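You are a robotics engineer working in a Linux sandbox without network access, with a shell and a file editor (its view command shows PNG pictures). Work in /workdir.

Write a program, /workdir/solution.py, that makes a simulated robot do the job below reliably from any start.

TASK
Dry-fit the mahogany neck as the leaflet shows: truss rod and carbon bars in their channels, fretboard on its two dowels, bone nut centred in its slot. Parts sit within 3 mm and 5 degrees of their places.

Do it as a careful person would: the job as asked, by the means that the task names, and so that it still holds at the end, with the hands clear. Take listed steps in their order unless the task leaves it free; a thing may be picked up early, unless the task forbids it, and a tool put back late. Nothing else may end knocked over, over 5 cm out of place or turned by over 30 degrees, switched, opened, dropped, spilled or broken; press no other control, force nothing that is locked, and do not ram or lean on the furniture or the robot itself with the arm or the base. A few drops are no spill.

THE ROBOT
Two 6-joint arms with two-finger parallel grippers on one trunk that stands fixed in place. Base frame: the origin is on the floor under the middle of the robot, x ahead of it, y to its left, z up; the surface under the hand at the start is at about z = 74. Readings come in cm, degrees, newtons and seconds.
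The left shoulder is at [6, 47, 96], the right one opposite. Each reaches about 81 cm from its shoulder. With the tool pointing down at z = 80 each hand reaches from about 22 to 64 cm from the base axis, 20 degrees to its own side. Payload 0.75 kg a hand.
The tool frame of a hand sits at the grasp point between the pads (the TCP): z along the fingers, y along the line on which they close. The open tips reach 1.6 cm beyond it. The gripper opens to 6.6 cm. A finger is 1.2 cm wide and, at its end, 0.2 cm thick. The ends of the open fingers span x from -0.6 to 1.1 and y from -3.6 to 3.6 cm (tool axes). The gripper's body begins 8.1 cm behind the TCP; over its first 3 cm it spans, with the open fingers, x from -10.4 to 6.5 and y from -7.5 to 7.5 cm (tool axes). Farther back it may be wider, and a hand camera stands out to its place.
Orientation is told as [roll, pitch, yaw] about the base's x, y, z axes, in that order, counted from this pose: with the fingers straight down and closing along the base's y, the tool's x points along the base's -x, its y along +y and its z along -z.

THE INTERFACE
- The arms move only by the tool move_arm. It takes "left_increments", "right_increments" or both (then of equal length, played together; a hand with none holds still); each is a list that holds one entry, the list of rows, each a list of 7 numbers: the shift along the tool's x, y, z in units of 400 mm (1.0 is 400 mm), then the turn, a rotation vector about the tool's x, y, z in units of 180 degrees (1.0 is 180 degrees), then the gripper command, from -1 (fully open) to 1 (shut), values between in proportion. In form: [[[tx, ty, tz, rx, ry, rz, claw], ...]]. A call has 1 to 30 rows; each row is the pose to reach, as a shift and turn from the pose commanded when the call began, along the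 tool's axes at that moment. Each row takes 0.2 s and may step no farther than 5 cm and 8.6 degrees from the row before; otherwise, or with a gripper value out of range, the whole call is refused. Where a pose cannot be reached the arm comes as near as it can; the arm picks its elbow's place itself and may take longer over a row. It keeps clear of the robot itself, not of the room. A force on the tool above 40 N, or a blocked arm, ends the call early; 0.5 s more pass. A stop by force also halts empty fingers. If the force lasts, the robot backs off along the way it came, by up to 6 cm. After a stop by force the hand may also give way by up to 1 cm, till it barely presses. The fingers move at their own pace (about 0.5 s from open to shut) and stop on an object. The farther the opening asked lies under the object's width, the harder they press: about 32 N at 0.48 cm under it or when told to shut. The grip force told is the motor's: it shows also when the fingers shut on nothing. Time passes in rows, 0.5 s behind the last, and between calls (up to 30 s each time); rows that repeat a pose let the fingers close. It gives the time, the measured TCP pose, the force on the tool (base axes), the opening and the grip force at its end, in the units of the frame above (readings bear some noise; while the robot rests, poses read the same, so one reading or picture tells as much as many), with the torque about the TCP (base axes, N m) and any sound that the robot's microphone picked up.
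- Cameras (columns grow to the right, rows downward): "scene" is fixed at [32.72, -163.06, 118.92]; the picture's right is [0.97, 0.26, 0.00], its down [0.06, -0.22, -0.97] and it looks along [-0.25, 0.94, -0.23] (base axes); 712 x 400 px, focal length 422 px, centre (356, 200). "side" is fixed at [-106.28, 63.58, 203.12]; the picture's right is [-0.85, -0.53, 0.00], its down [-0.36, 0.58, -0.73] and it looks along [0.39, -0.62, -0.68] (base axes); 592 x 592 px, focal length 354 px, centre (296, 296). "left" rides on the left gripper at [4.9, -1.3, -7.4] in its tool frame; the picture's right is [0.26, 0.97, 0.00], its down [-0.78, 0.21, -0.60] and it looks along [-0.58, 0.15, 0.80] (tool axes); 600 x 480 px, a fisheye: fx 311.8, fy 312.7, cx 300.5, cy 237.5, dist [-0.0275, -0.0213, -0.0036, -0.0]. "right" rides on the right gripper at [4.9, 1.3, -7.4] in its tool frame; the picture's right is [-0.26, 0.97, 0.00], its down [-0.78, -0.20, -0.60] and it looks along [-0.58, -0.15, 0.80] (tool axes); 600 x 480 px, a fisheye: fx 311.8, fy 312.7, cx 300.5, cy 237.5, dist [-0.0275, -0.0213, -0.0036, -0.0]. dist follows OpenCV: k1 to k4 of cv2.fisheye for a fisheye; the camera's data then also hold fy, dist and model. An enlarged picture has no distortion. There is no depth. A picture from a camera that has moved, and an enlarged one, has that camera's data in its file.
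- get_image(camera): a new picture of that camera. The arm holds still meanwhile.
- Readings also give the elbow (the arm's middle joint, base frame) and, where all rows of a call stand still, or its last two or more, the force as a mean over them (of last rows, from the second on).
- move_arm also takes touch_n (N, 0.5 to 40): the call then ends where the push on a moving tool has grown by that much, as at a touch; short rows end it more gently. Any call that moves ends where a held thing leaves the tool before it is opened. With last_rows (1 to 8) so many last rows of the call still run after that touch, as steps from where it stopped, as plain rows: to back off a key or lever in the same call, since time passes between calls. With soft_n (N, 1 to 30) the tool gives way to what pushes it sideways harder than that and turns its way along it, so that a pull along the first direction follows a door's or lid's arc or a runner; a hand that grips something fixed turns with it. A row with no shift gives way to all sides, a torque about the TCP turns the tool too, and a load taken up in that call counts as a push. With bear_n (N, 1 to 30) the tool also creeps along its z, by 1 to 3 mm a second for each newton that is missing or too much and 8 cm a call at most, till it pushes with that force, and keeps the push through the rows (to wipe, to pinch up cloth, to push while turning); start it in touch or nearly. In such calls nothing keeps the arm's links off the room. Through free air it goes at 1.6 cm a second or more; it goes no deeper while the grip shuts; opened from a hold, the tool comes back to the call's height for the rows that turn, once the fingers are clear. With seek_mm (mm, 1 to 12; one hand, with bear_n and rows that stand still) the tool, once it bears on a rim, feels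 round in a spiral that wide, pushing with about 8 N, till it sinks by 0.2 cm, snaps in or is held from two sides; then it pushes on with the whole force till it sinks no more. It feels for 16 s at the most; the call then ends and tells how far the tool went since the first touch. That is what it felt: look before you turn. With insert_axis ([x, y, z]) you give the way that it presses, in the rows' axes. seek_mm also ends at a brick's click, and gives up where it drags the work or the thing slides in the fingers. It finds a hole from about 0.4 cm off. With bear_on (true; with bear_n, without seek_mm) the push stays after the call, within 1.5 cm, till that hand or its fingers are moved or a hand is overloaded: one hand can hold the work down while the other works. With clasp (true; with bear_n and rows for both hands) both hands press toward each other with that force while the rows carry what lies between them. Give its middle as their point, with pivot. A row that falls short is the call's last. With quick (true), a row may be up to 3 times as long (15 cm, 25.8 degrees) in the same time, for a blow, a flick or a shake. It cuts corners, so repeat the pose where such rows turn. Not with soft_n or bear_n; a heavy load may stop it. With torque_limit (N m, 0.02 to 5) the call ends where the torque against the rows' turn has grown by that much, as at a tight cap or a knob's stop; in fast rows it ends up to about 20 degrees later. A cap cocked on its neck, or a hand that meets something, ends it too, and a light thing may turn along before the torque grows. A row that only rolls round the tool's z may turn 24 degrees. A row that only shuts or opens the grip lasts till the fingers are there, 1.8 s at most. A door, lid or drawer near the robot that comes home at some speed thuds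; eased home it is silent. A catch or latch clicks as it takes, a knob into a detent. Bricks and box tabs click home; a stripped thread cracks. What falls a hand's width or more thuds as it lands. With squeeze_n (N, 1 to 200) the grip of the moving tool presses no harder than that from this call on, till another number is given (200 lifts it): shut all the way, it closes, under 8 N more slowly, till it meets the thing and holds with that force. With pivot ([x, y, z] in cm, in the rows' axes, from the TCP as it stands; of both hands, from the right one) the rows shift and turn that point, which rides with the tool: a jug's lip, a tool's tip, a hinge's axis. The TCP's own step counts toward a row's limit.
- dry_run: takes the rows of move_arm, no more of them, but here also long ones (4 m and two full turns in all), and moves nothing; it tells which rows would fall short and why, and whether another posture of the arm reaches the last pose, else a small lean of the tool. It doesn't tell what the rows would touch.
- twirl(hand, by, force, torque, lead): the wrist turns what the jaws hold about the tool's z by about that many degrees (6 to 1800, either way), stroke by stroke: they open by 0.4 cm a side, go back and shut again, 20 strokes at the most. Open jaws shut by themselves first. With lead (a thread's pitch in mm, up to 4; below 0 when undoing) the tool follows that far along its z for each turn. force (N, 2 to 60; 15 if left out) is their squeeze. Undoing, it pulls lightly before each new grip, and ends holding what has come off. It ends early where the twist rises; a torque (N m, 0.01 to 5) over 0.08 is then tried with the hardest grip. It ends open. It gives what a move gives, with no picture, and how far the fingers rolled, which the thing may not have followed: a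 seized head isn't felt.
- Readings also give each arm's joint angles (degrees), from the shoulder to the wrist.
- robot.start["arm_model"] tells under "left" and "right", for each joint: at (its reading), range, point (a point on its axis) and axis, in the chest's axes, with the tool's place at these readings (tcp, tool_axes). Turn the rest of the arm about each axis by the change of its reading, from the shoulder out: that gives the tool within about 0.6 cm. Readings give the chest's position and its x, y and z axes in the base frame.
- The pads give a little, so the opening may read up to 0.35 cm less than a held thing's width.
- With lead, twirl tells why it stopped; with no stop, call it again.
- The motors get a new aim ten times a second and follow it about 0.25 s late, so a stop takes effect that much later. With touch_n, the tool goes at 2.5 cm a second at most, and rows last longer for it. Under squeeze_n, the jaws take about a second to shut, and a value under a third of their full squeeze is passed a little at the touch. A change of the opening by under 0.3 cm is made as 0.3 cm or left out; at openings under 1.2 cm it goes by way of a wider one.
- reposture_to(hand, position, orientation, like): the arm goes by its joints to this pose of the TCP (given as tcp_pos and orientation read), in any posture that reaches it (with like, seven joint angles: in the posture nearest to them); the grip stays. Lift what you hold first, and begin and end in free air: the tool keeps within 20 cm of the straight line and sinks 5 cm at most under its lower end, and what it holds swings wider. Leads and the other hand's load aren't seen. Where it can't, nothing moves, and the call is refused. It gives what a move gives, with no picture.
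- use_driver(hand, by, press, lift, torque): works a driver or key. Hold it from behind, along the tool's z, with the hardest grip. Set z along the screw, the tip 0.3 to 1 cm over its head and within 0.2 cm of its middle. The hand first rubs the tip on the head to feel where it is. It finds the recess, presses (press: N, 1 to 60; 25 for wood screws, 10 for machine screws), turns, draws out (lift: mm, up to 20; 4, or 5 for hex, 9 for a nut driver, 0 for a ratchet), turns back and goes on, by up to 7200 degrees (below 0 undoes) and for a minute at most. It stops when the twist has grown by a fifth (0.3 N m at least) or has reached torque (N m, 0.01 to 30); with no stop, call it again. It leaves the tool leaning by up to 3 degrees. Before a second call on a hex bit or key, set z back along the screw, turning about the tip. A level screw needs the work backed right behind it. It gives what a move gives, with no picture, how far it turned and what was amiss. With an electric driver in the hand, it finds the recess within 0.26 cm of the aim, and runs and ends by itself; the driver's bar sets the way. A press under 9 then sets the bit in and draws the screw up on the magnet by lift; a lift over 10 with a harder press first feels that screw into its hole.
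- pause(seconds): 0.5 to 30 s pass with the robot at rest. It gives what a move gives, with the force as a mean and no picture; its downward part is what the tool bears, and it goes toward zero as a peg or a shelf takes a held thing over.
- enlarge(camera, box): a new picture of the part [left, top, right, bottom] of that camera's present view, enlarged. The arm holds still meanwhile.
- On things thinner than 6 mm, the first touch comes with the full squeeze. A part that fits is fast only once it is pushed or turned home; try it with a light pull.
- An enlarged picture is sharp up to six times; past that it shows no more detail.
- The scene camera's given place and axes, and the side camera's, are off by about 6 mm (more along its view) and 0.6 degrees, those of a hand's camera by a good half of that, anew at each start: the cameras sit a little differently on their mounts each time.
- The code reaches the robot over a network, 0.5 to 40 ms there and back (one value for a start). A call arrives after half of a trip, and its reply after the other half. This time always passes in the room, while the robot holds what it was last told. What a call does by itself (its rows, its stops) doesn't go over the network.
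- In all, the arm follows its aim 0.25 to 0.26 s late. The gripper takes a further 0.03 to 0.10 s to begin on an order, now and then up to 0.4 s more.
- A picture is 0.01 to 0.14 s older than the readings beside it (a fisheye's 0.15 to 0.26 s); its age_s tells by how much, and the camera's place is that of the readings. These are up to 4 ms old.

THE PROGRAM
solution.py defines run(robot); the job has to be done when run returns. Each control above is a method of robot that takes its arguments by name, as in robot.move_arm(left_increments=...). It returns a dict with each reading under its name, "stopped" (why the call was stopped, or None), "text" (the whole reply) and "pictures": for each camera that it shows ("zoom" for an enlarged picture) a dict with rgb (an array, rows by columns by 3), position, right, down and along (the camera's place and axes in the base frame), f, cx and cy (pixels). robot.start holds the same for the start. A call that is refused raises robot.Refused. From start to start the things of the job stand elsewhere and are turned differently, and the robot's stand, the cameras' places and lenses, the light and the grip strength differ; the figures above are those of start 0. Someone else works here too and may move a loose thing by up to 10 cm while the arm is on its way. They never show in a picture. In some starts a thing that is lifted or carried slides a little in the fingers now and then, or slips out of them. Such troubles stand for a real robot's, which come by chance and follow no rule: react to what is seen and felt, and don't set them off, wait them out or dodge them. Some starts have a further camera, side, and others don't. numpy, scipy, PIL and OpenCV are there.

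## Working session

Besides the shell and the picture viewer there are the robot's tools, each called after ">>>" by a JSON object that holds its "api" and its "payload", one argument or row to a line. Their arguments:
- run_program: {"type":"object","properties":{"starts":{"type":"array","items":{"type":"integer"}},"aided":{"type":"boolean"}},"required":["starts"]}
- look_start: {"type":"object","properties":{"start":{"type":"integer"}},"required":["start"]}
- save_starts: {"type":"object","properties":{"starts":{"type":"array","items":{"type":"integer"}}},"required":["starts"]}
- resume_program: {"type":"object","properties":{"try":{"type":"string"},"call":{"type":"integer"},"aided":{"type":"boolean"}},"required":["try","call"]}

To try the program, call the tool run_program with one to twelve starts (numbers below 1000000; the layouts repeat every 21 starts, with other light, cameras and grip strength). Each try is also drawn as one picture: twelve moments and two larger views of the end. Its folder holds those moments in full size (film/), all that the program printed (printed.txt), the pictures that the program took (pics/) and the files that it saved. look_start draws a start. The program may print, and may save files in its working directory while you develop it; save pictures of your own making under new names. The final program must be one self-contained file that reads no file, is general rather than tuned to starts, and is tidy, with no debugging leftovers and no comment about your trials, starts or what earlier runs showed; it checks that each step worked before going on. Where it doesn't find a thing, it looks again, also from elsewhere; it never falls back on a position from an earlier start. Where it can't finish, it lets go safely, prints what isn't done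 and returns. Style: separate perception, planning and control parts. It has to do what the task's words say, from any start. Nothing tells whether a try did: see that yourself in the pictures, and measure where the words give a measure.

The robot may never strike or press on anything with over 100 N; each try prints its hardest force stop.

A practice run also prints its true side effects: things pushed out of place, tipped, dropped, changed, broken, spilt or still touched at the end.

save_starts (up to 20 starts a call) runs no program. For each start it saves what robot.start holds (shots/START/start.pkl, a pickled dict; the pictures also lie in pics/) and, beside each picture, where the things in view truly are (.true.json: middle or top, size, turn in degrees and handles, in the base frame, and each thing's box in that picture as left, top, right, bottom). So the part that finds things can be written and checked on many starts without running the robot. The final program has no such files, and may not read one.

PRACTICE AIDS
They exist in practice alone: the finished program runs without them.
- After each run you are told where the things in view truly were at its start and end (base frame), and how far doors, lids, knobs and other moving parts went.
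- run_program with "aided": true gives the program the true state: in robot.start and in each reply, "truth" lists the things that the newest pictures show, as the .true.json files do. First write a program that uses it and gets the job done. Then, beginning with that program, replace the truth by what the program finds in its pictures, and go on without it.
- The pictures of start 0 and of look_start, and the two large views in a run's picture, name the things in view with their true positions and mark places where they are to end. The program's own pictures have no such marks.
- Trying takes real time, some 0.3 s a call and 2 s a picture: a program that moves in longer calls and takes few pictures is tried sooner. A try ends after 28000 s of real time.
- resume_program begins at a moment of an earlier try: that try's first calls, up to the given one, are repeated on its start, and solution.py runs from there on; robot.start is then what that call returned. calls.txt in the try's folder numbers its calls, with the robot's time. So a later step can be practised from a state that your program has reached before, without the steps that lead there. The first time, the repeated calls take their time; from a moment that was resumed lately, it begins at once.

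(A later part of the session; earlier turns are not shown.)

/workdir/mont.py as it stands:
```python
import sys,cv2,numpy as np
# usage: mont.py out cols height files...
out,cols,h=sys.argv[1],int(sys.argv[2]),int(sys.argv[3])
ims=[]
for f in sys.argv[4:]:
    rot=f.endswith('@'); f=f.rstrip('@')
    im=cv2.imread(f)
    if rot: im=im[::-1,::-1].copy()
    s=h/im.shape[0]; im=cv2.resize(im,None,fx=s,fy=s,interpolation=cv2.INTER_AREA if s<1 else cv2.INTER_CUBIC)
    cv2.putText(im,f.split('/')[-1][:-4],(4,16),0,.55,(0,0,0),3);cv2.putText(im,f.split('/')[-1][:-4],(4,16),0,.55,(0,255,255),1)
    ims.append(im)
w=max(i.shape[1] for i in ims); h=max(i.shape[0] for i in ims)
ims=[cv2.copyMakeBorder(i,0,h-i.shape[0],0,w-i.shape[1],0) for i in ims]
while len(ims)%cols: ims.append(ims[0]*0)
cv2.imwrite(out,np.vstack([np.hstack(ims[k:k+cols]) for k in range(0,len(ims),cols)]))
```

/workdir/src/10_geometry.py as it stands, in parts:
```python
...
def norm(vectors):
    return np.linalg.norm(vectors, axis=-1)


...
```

View /workdir/v/end050.png

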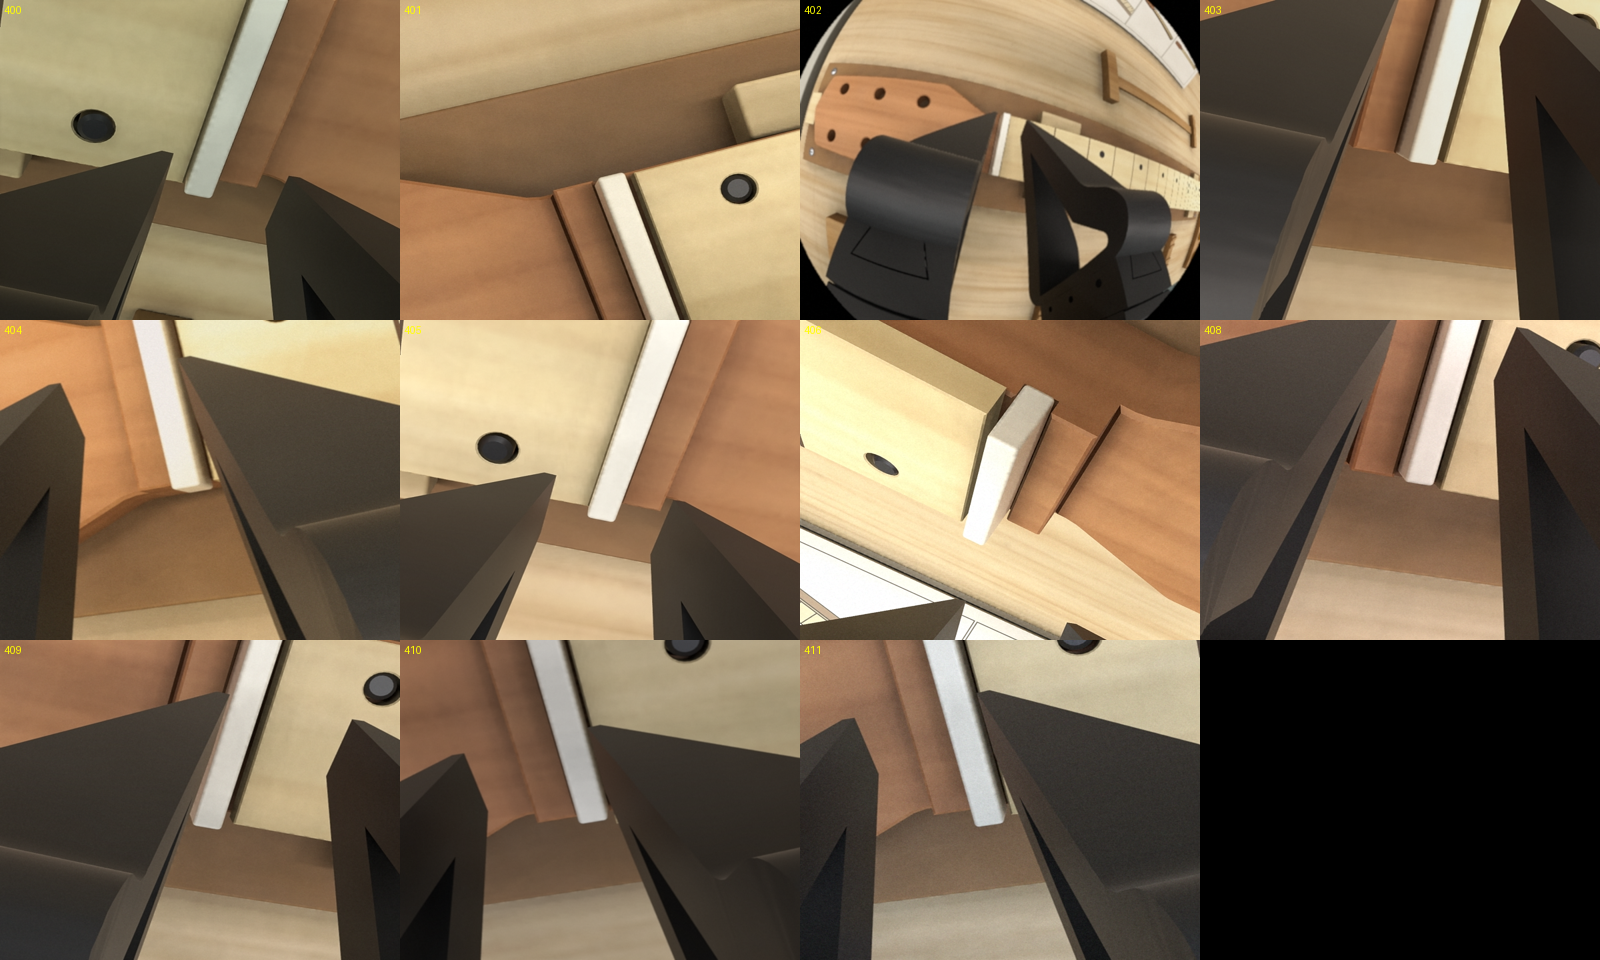

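```bash
cd /workdir && awk '{print $1,$2,$4}' runs/050_start407/calls.txt | awk '$2>600 && $2<1100' | awk '{printf "%s%s ", ($3=="move_arm"?"m":($3=="get_image"?"\nG"$1"@"$2:"z")), ""}' | tr -s ' ' | tr -d ' ' | tr '\n' ' ' | cut -c1-3000; echo; ls runs/050_start407/pics | grep png | sort -n | awk -F_ '$1>400 && $1<720' | tr '\n' ' ' | sed 's/.png//g; s/_zoom/z/g; s/_left/L/g; s/_right/R/g'; cat runs/050_start407/pics/$(ls runs/050_start407/pics | grep json | sort -n | sed -n 200p)
```

```text
mmmm G427@605.6zzmm G432@612.6zz G435@613.1zmmm G440@622.1zzmm G445@629.5zz G448@630.0zmmmmmm G456@644.2zmm G460@649.6zmmmmmm G468@665.6zmm G472@671.8z G474@672.0zmmmmmmmmmmm G487@698.7zmmmm G493@715.8z G495@716.1zmmmmmm G503@730.2zmmmm G509@747.7z G511@748.1zmmmmmmmmmmmmmmmm G529@784.7zmm G533@788.3z G535@788.6zmmmmmm G543@811.6zmm G547@815.6z G549@815.9zmmmmmmmmmmmmmmmmmmmmmmmmmmmmmmmm G583@883.4mm G586@886.0zzmm G591@890.0zzmm G596@893.7zzmm G601@897.0zzmm G606@901.1zzmm G611@907.2zzmm G616@911.1zzmmm G622@921.5zzmmm G628@931.0zzmmmm G635@944.7mm G638@947.3zzmm G643@953.8zzmm G648@957.6zzmm G653@962.7zzmm G658@968.7zzmm G663@975.2zzmm G668@980.6zzmm G673@986.3zzmm G678@989.4zzmmm G684@1026.7zmm G688@1030.9zmmmm G694@1045.9zmm G698@1050.5zmmmmmm G706@1089.8mm G709@1092.4zzmm G714@1096.3zzm

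406L 407z 408z 411L 412z 413z 414R 415z 416z 429L 430z 431z 435L 436z 438R 439z 447L 448z 449z 452L 453z 454z 455R 456z 469L 470z 471z 474L 475z 476z 477R 478z 482L 483z 484z 488L 489z 490z 491R 492z 499R 500z 503R 504z 512L 513z 516L 517z 518R 519z 531L 532z 538L 539z 540R 541z 548L 549z 555L 556z 557R 558z 576L 577z 580L 581z 582R 583z 590L 591z 594L 595z 596R 597z 632R 635R 636z 637z 640R 641z 642z 645R 646z 647z 650R 651z 652z 655R 656z 657z 660R 661z 662z 665R 666z 667z 672R 673z 674z 678R 679z 680z 685L 688L 689z 690z 693L 694z 695z 698L 699z 700z 703L 704z 705z 709L 710z 711z 714L 715z 716z 719L {"position": [54.71, -19.14, 86.71], "right": [0.9863, -0.1636, 0.0241], "down": [-0.1408, -0.7541, 0.6415], "along": [-0.0868, -0.636, -0.7668], "f": 784.4, "cx": 293.1, "cy": 456.1, "age_s": 0.2}
```

```bash
cd /workdir/runs/050_start407/pics && python3 /workdir/mont.py /workdir/v/a.png 5 300 519_zoom.png 532_zoom.png 539_zoom.png 541_zoom.png 549_zoom.png 556_zoom.png 558_zoom.png 577_zoom.png 581_zoom.png 583_zoom.png 591_zoom.png 595_zoom.png 597_zoom.png 596_right.png 632_right.png; awk '$1>=545 && $1<=586' ../calls.txt | tr '\n' ';' | sed 's/ s move_arm//g'
```

```text
545 814.6;546 815.5;547 815.6 s get_image;548 815.6 s enlarge;549 815.9 s get_image;550 816.0 s enlarge;551 817.4;552 819.5;553 821.6;554 823.7;555 825.9;556 828.0;557 830.1;558 831.4;559 833.5;560 835.7;561 837.8;562 839.9;563 842.0;564 844.1;565 846.2;566 848.4;567 850.5;568 852.6;569 854.7;570 856.8;571 859.0;572 861.1;573 863.2;574 864.5;575 866.4;576 871.0;577 872.7;578 873.4;579 876.9;580 877.9;581 882.4;582 883.3;583 883.4 s get_image;584 885.0;585 886.0;586 886.0 s get_image;
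```

View /workdir/v/a.png

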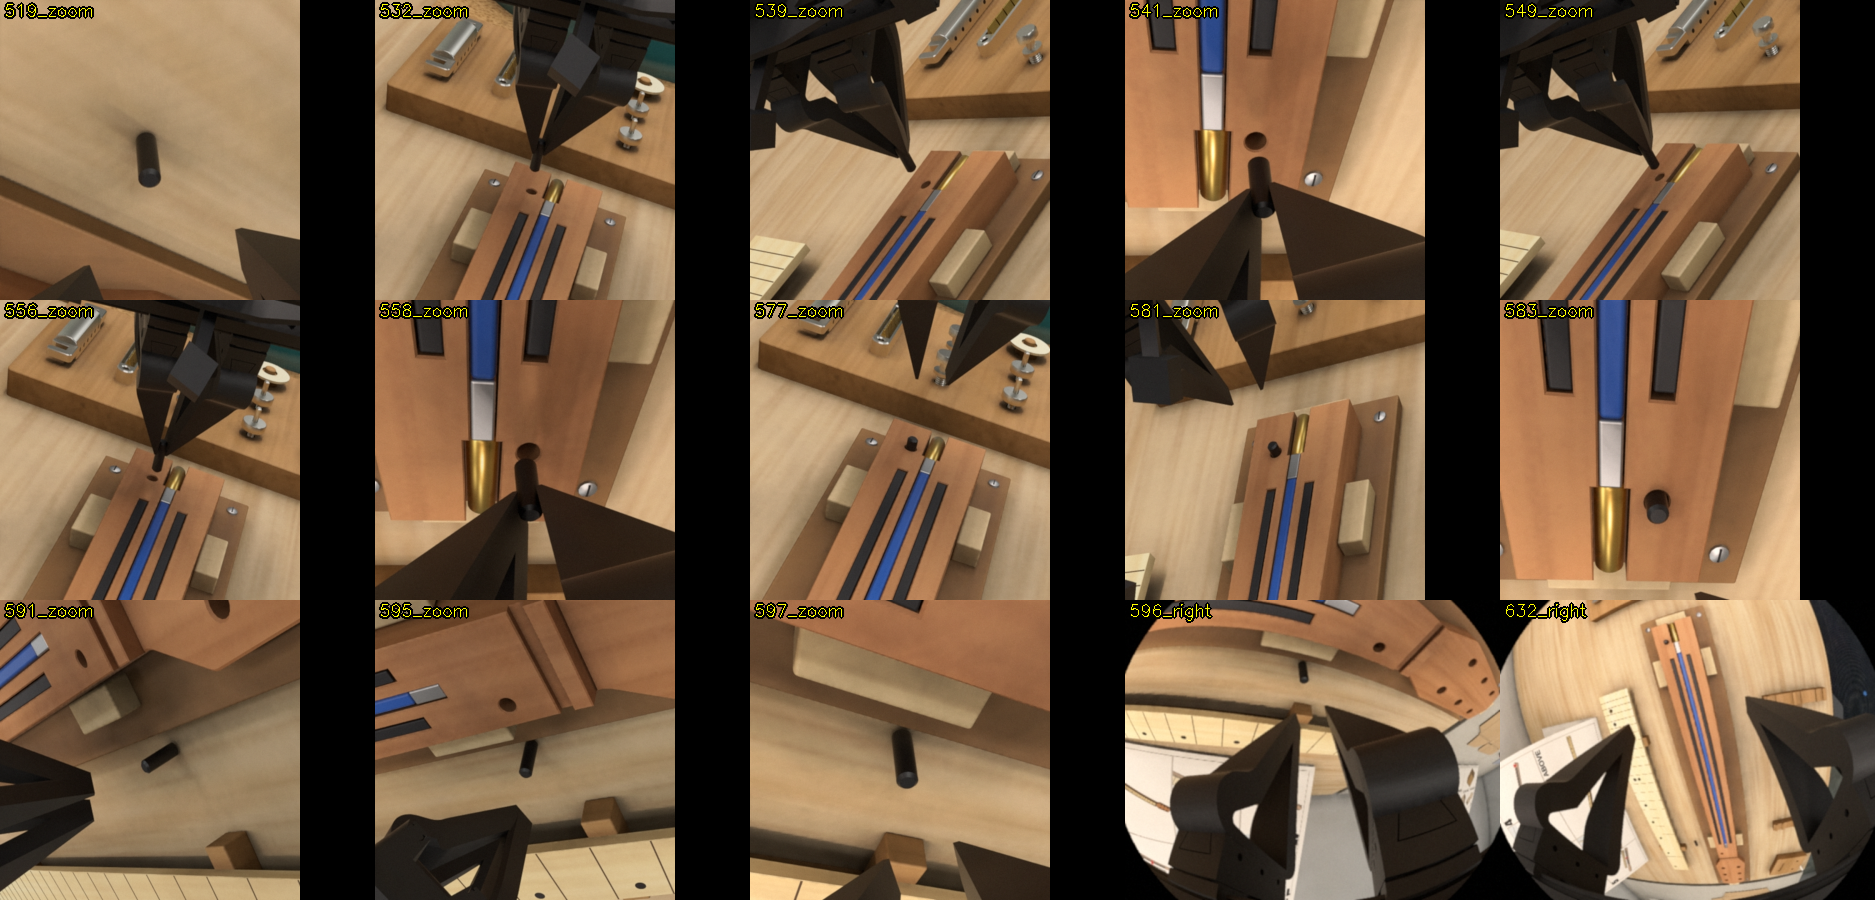

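```bash
cd /workdir && python3 - <<'EOF'
import json,numpy as np
L=json.load(open('exp/layouts.json'))
for k in sorted(L,key=int):
    print(k,L[k]['neck'],'dowels',[np.round(np.array(p)[:3,3],1).tolist() for p in L[k]['dowel']],'nut',[np.round(np.array(p)[:3,3],1).tolist() for p in L[k]['nut']])
EOF
for r in $(ls -d runs/04[2-8]_start* ); do s=${r##*start}; if [ $((s%21)) = 8 ]; then echo $r; grep -A6 'plan dowel' $r/out.txt | grep -E 'plan dowel|land|gripped' | cut -c1-220 ; fi; done; sed -n 80,140p mock.py
```

```text
0 [53.0, -15.4] dowels [[-19.5, 15.2, 0.9], [-20.6, 17.8, 0.9]] nut [[-7.0, 32.1, 0.6]]
1 [53.0, 4.6] dowels [[-21.7, 22.3, 0.9], [-23.2, 1.2, 0.9]] nut [[7.1, 11.1, 0.6]]
2 [58.0, -15.4] dowels [[-8.2, 26.4, 0.9], [-12.1, 21.4, 0.9]] nut [[-16.4, -4.0, 0.6]]
3 [48.0, -20.4] dowels [[5.9, 18.7, 0.9], [-6.6, 22.6, 0.9]] nut [[-18.7, 33.3, 0.6]]
4 [58.0, -10.4] dowels [[-22.5, 12.1, 0.9], [-13.9, 14.6, 0.9]] nut [[-21.7, 28.2, 0.6]]
5 [58.0, -15.4] dowels [[-21.0, 33.4, 0.9], [-5.4, 21.1, 0.9]] nut [[-10.3, 4.7, 1.5]]
6 [53.0, 4.6] dowels [[-7.6, 15.4, 0.9], [-20.1, 14.8, 0.9]] nut [[9.0, 6.7, 2.6]]
7 [63.0, -15.4] dowels [[-15.4, 17.9, 0.9], [-14.8, -6.3, 0.9]] nut [[-15.6, 32.3, 0.6]]
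8 [53.0, -15.4] dowels [[5.9, 11.2, 0.9], [-8.2, 16.6, 0.9]] nut [[-21.4, 32.1, 0.6]]
9 [53.0, -15.4] dowels [[-20.5, 29.9, 0.9], [-19.5, 26.0, 0.9]] nut [[-15.9, 10.0, 0.6]]
10 [48.0, -15.4] dowels [[-12.0, 31.8, 0.9], [-6.2, 7.5, 0.9]] nut [[-19.4, 20.7, 0.6]]
11 [48.0, -20.4] dowels [[-11.8, 34.7, 0.9], [-9.7, 20.8, 0.9]] nut [[-21.1, 10.6, 0.6]]
12 [48.0, -15.4] dowels [[-9.6, 18.5, 0.9], [-11.6, -1.5, 0.9]] nut [[-20.3, -3.5, 0.6]]
13 [43.0, -5.4] dowels [[-8.6, 16.0, 0.9], [-6.9, -0.9, 0.9]] nut [[7.1, 0.6, 0.6]]
14 [48.0, -15.4] dowels [[-13.3, 32.6, 0.9], [-18.8, 17.9, 0.9]] nut [[-21.4, 2.4, 1.5]]
15 [53.0, -20.4] dowels [[-9.0, 30.5, 0.9], [-22.6, 16.4, 0.9]] nut [[-16.9, -3.1, 0.6]]
16 [58.0, -20.4] dowels [[-22.3, 18.5, 0.9], [-22.1, 21.6, 0.9]] nut [[-8.1, 24.3, 0.6]]
17 [58.0, -15.4] dowels [[-9.2, 34.4, 0.9], [-7.0, 6.7, 0.9]] nut [[-19.9, 14.8, 0.6]]
18 [53.0, -15.4] dowels [[-7.6, 27.3, 0.9], [-23.0, 23.2, 0.9]] nut [[7.7, 2.5, 1.5]]
19 [53.0, -10.4] dowels [[-7.9, -5.0, 0.9], [-22.0, 1.0, 0.9]] nut [[-17.8, 18.9, 0.6]]
20 [48.0, -20.4] dowels [[-7.5, 31.1, 0.9], [-21.8, 26.3, 0.9]] nut [[-13.1, 34.3, 0.6]]
runs/043_start134
[192 c659 1412s] plan dowel right cost 0.6 tip [0 -0.24 0.39] z [0 -0.34 -0.94] y [1 0 0] q [51 55 60 0 46 -7] [11 38 90 -27 52 93] to (1.25 -29.21 2.80) y20.0
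      land 12/7 54/5 29/41 5/-18 13/-24 18/24 25/26 10/9      land 8/16 9/-7 10/20 18/-38 19/-30 15/10 16/6 9/28 28/-39 19/-27 10/-16 9/7
[197 c695 1457s] gripped 0.48 22N
[214 c744 1549s] plan dowel right cost 1.7 tip [0 -0.22 0.43] z [0 -0.5 -0.87] y [1 0 0] q [40 65 43 -5 43 3] [44 56 57 -4 37 0] to (1.25 13.15 2.80) y130.0
      land 27/44 50/9 39/-24 18/-8 16/18 12/-4      land 8/-8 10/-9 15/24 11/2 13/4 11/-33 7/8 6/2
[219 c774 1592s] gripped 0.46 22N
runs/044_start197
runs/045_start218
[140 c470 1236s] plan dowel right cost 0.6 tip [0 -0.24 0.39] z [0 -0.34 -0.94] y [1 0 0] q [51 56 59 -2 46 -5] [11 38 90 -27 52 93] to (1.25 -29.21 2.80) y20.0
      land 18/24 55/-25 22/-23 14/-11 16/-12 12/-10      land 8/11 17/10 13/30 3/-1
[145 c493 1265s] gripped 0.47 28N
[162 c551 1392s] plan dowel right cost 1.8 tip [0 -0.22 0.43] z [0 -0.5 -0.87] y [1 0 0] q [40 65 42 -4 45 -1] [44 56 57 -5 38 1] to (1.25 13.15 2.80) y130.0
      land 13/13 46/-22 25/30 29/63 7/9      land 9/16 5/19 7/7 5/-9 7/-10 22/-40 1/-2
[167 c578 1426s] gripped 0.47 28N
    if shape in(NECK,BARE_NECK):return Fit(pose(),np.eye(6)*1e5,1,500,1,50)
    c=[p@y for k,p in R.things if k.shape is shape for y in k.symmetries]
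    p=min(c,key=lambda p:norm(twist_between(guess,p,origin(guess))*[1,1,1,3,3,3]));ok=float(norm(origin(p)-origin(guess))<2.5)
    return Fit(p if ok else guess,np.eye(6)*1e4,ok,300,ok,20)
def search_neck(view,guess,*a):return guess
def _stock(self,*a,**k):
    for h in self.hands:
        if not h.calibration.tools:
            h.bias*=0;h.calibration=Calibration(h.linkage,BACK);h.calibration.learn(h.q,BACK@h.linkage.forward(h.q),np.eye(6)*1e-6);h.calibration=CAL.get(h.side,h.calibration);self.park(h)
    self.leaflet=leaflet_solid(np.array(LAY['leaflet']))
    self.stands={BLOCK:np.array(LAY['block']),ROD_REST:np.array(LAY['rod rest']),BOARD_REST:np.array(LAY['board rest'])}
    for k in KINDS:
        free=[p for kk,p in R.things if kk is k and not any(q.goal is not None and norm(origin(q.goal)-origin(p))<.5 for q in self.parts)]
        for part,p in zip([q for q in self.parts if q.kind is k and q.goal is None],free):part.place=p
Workshop.take_stock=_stock
if 'quiet' in sys.argv:
    _n0=_note
    def _note(self,kind,*a):
        if kind not in('look','land','measure','offsets','sunk','gripped','found'):_n0(self,kind,*a)
    Workshop.note=_note;Hand.note=_note
if 'board' in sys.argv:
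    for k in KINDS[:3]:
        for t,g in zip([t for t in R.things if t[0] is k],k.goals):t[1]=g
    _i0=Fitter.__init__
    def _i(s,r):
        _i0(s,r)
        for k in KINDS[:3]:
            for p,g in zip([p for p in s.parts if p.kind is k],k.goals):p.goal=p.place=g
    Fitter.__init__=_i
_run(R)
print('MOCK',ST,'calls',R.calls,'pics',R.pics,'t %.0f'%R.t,'seated',[int(any(norm(origin(g)-origin(p))<.01 for g in k.goals)) for k,p in R.things])
```

```bash
cd /workdir/runs/050_start404 && python3 - <<'EOF'
import glob,json,numpy as np
P=sorted(glob.glob('pics/*.json'),key=lambda p:int(p.split('/')[-1].split('_')[0]))
# list wide pictures: index, camera, position ; find runs of worker pictures
out=[]
for p in P:
    n=p.split('/')[-1][:-5]
    if 'zoom' in n:continue
    d=json.load(open(p));out.append((int(n.split('_')[0]),n.split('_')[1][0],np.array(d['position']),np.array(d['along'])))
# worker-like: near the nut slot (58,0,77) within 14cm
near=[(i,c,p.round(0).astype(int).tolist()) for i,c,p,a in out if np.linalg.norm(p-[58,0,77.5])<13.5 and i>900]
print(len(near));print(' '.join(f'{i}{c}' for i,c,p in near))
print([ (i,c,p) for i,c,p in near[::12]])
EOF
```

```text
133
1084r 1099r 1125r 1142r 1176r 1191r 1230r 1244r 1264r 1284r 1315r 1329r 1359r 1374r 1396r 1571r 1585r 1610r 1626r 1657r 1679r 1691r 1707r 1735r 1746r 1758r 1781r 1794r 1809r 1829r 1840r 1855r 1879r 1893r 2066r 2077r 2118r 2131r 2147r 2173r 2189r 2221r 2238r 2266r 2279r 2296r 2320r 2335r 2359r 2373r 2403r 2581r 2596r 2623r 2634r 2649r 2671r 2684r 2702r 2731r 2742r 2756r 2784r 3072r 3166r 3361r 3377r 3409r 3422r 3448r 3463r 3490r 3506r 3535r 3547r 3571r 3591r 3604r 3631r 3773r 3795r 3825r 3957l 4072r 4088r 4112r 4125r 4156r 4169r 4197r 4212r 4253r 4266r 4288r 4305r 4334r 4348r 4371r 4575r 4590r 4610r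 4620r 4636r 4666r 4678r 4696r 4721r 4731r 4744r 4777r 4790r 4805r 4830r 4845r 4868r 4879r 4891r 4912r 5113r 5127r 5156r 5168r 5185r 5208r 5220r 5234r 5258r 5274r 5293r 5317r 5330r 5344r 5364r
[(1084, 'r', [56, -3, 89]), (1359, 'r', [56, -4, 88]), (1746, 'r', [55, -4, 88]), (2118, 'r', [55, -3, 88]), (2359, 'r', [55, -3, 88]), (2742, 'r', [55, -3, 88]), (3506, 'r', [55, -3, 88]), (4088, 'r', [55, -3, 88]), (4348, 'r', [55, -3, 88]), (4744, 'r', [55, -3, 88]), (5156, 'r', [55, -3, 88]), (5364, 'r', [55, -3, 88])]
```

```bash
cd /workdir/runs/050_start404/pics && F=""; for i in 1084 1099 1125 1142 1176 1191 1230 1244 1264 1284 1315 1329; do for d in -2 1; do f=$((i+d))_zoom.png; [ -f $f ] && F="$F $f"; done; done; python3 /workdir/mont.py /workdir/v/a.png 6 300 $F; for r in $(ls -d /workdir/runs/04[3-8]_start* ); do s=${r##*start}; m=$((s%21)); if [ $m = 5 -o $m = 2 -o $m = 17 -o $m = 16 -o $m = 4 -o $m = 7 ]; then echo $r L$m; grep -E 'plan nut' $r/out.txt | cut -c1-200 | sed -E 's/^\[[^]]*\] //'; sed -n '/plan nut/,$p' $r/out.txt | grep -E 'inside|Setb|seated\.' | sed -E 's/^\[[^]]*\] //; s/inside //' | tr '\n' ' '; echo; fi; done
```

```text
/workdir/runs/043_start128 L2

/workdir/runs/043_start131 L5
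plan nut right cost 4.0 tip [0.09 -1.1 0.63] z [-0.05 0.62 -0.79] y [1 0 -0.07] q [45 65 37 -10 88 -39] [50 68 36 -34 54 -117] to (0.00 15.28 3.40) y-90.0
plan nut right cost 3.2 tip [0.09 -0.44 0.68] z [-0.05 0.71 -0.71] y [1 0 -0.07] q [68 46 94 -70 44 -57] [51 66 43 -46 48 -106] to (0.00 15.28 3.40) y-90.0
0.13 0.18 0.13 0.12 0.13 0.1 0.11 Setback: the nut does not go in. 0.05 0.11 0.09 All parts are seated. 
/workdir/runs/043_start143 L17

/workdir/runs/043_start154 L7

/workdir/runs/043_start175 L7

/workdir/runs/044_start191 L2
plan nut right cost 3.7 tip [0 1.18 0.71] z [0 -0.77 -0.64] y [1 0 0] q [16 43 101 61 60 -137] [54 67 42 -54 50 83] to (0.00 15.28 3.40) y90.0
plan nut left cost 3.3 tip [-0.09 -0.44 0.68] z [0.05 0.71 -0.71] y [1 0 0.07] q [-74 55 72 63 50 67] [-54 68 40 50 47 101] to (0.00 15.28 3.40) y-90.0
Setback: the nut is gripped too low. 0.27 All parts are seated. 
/workdir/runs/044_start193 L4
plan nut left cost 1.7 tip [-0.08 0.44 0.57] z [0.06 0.5 -0.86] y [1 0 0.07] q [-54 48 79 21 78 22] [-46 63 44 27 51 123] to (0.00 15.28 3.40) y-90.0
0.16 All parts are seated. 
/workdir/runs/044_start194 L5

/workdir/runs/044_start196 L7

/workdir/runs/044_start206 L17
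plan nut left cost 3.7 tip [-0.17 -0.4 0.63] z [0.11 0.62 -0.78] y [0.99 0 0.14] q [-69 57 64 43 63 62] [-49 67 38 31 49 112] to (0.00 15.28 3.40) y-90.0
0.34 All parts are seated. 
/workdir/runs/044_start217 L7

/workdir/runs/044_start238 L7
plan nut left cost 8.3 tip [0.36 1.18 0.69] z [-0.18 -0.77 -0.62] y [0.96 0 -0.28] q [-52 42 107 84 45 -161] [-45 68 42 44 35 -86] to (0.00 15.28 3.40) y90.0
plan nut left cost 7.8 tip [0.36 1.18 0.69] z [-0.18 -0.77 -0.62] y [0.96 0 -0.28] q [-65 53 78 71 41 -132] [-45 67 42 45 35 -87] to (0.00 15.28 3.40) y90.0
Setback: the nut is gripped too low. 0.19 All parts are seated. 
/workdir/runs/045_start212 L2
plan nut right cost 3.7 tip [0 1.18 0.71] z [0 -0.77 -0.64] y [1 0 0] q [15 43 101 61 60 -138] [54 67 42 -54 50 83] to (0.00 15.28 3.40) y90.0
plan nut left cost 4.2 tip [0.09 1.14 0.68] z [-0.05 -0.71 -0.71] y [1 0 -0.07] q [-54 65 45 50 46 -81] [-54 66 42 50 47 -79] to (0.00 15.28 3.40) y90.0
0.14 0.19 0.2 0.19 0.2 0.23 Setback: the nut is not where it should be. 0.19 All parts are seated. 
/workdir/runs/045_start214 L4
plan nut left cost 1.8 tip [-0.08 0.44 0.57] z [0.06 0.5 -0.86] y [1 0 0.07] q [-54 48 79 21 78 22] [-46 62 44 27 51 123] to (0.00 15.28 3.40) y-90.0
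0.13 All parts are seated. 
/workdir/runs/045_start215 L5
plan nut right cost 0.4 tip [0 -0.35 0.38] z [0 -0.17 -0.98] y [1 0 0] q [36 45 79 14 47 120] [56 49 71 -10 56 57] to (-20.00 12.00 0.60) y90.0
plan nut left cost 3.2 tip [-0.09 -0.44 0.68] z [0.05 0.71 -0.71] y [1 0 0.07] q [-71 55 73 59 50 69] [-51 67 40 44 48 105] to (0.00 15.28 3.40) y-90.0
0.17 All parts are seated. 
/workdir/runs/045_start259 L7

/workdir/runs/045_start280 L7
plan nut left cost 1.0 tip [-0.08 0.47 0.49] z [0.07 0.34 -0.94] y [1 0 0.07] q [-40 39 94 21 36 94] [-57 61 49 13 58 114] to (-20.00 12.00 0.60) y-90.0
plan nut left cost 7.9 tip [0.36 1.18 0.69] z [-0.18 -0.77 -0.62] y [0.96 0 -0.28] q [-65 53 79 74 41 -135] [-45 68 42 46 35 -88] to (0.00 15.28 3.40) y90.0
0.31 All parts are seated. 
/workdir/runs/045_start301 L7
plan nut left cost 8.3 tip [0.36 1.18 0.69] z [-0.18 -0.77 -0.62] y [0.96 0 -0.28] q [-52 42 107 85 45 -162] [-45 67 42 45 35 -88] to (0.00 15.28 3.40) y90.0
0.15 All parts are seated. 
/workdir/runs/048_start280 L7
Traceback (most recent call last):
  File "/workdir/mont.py", line 12, in <module>
    w=max(i.shape[1] for i in ims); h=max(i.shape[0] for i in ims)
ValueError: max() iterable argument is empty
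```

View /workdir/v/a.png

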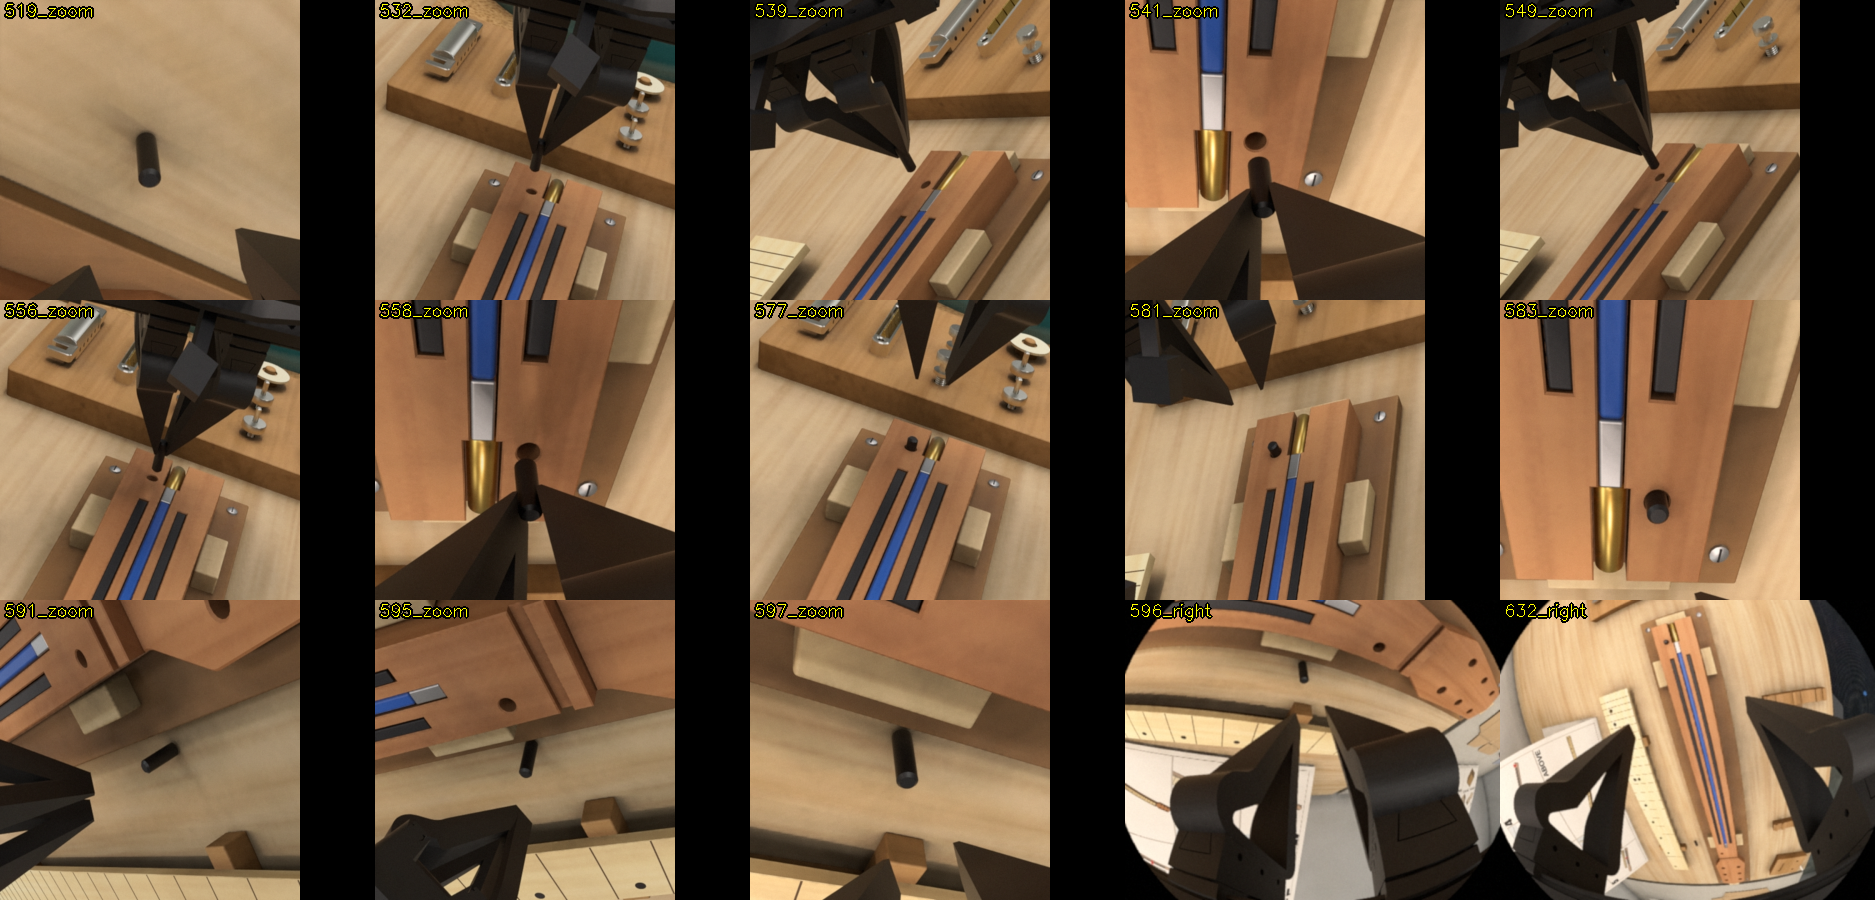

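```bash
cd /workdir/runs/050_start404/pics && ls | grep png | sort -n | awk -F_ '$1>1070 && $1<1135' | tr '\n' ' '; F=""; for i in 1084 1099 1125 1142 1176 1191 1230 1244 1264 1284 1315 1329; do for d in -1 2; do f=$(ls $((i+d))_*.png 2>/dev/null); F="$F $f"; done; done; echo $F; python3 /workdir/mont.py /workdir/v/a.png 6 300 $F
```

```text
1076_left.png 1077_zoom.png 1082_left.png 1083_zoom.png 1084_right.png 1090_left.png 1091_zoom.png 1097_left.png 1098_zoom.png 1099_right.png 1118_left.png 1119_zoom.png 1123_left.png 1124_zoom.png 1125_right.png 1083_zoom.png 1098_zoom.png 1124_zoom.png 1141_zoom.png 1175_zoom.png 1190_zoom.png 1229_zoom.png 1243_zoom.png 1263_zoom.png 1283_zoom.png 1314_zoom.png 1328_zoom.png
```

```bash
cd /workdir/runs/050_start404/pics && python3 /workdir/mont.py /workdir/v/a.png 6 300 1077_zoom.png 1083_zoom.png 1084_right.png 1091_zoom.png 1098_zoom.png 1099_right.png 1119_zoom.png 1124_zoom.png 1125_right.png 1141_zoom.png 1175_zoom.png 1190_zoom.png 1229_zoom.png 1243_zoom.png 1263_zoom.png 1283_zoom.png 1314_zoom.png 1328_zoom.png 1358_zoom.png 1373_zoom.png 1395_zoom.png 1570_zoom.png 1584_zoom.png 1609_zoom.png
```

```text
[ WARN:0@0.378] global loadsave.cpp:275 findDecoder imread_('1584_zoom.png'): can't open/read file: check file path/integrity
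Traceback (most recent call last):
  File "/workdir/mont.py", line 9, in <module>
    s=h/im.shape[0]; im=cv2.resize(im,None,fx=s,fy=s,interpolation=cv2.INTER_AREA if s<1 else cv2.INTER_CUBIC)
        ^^^^^^^^
AttributeError: 'NoneType' object has no attribute 'shape'
```

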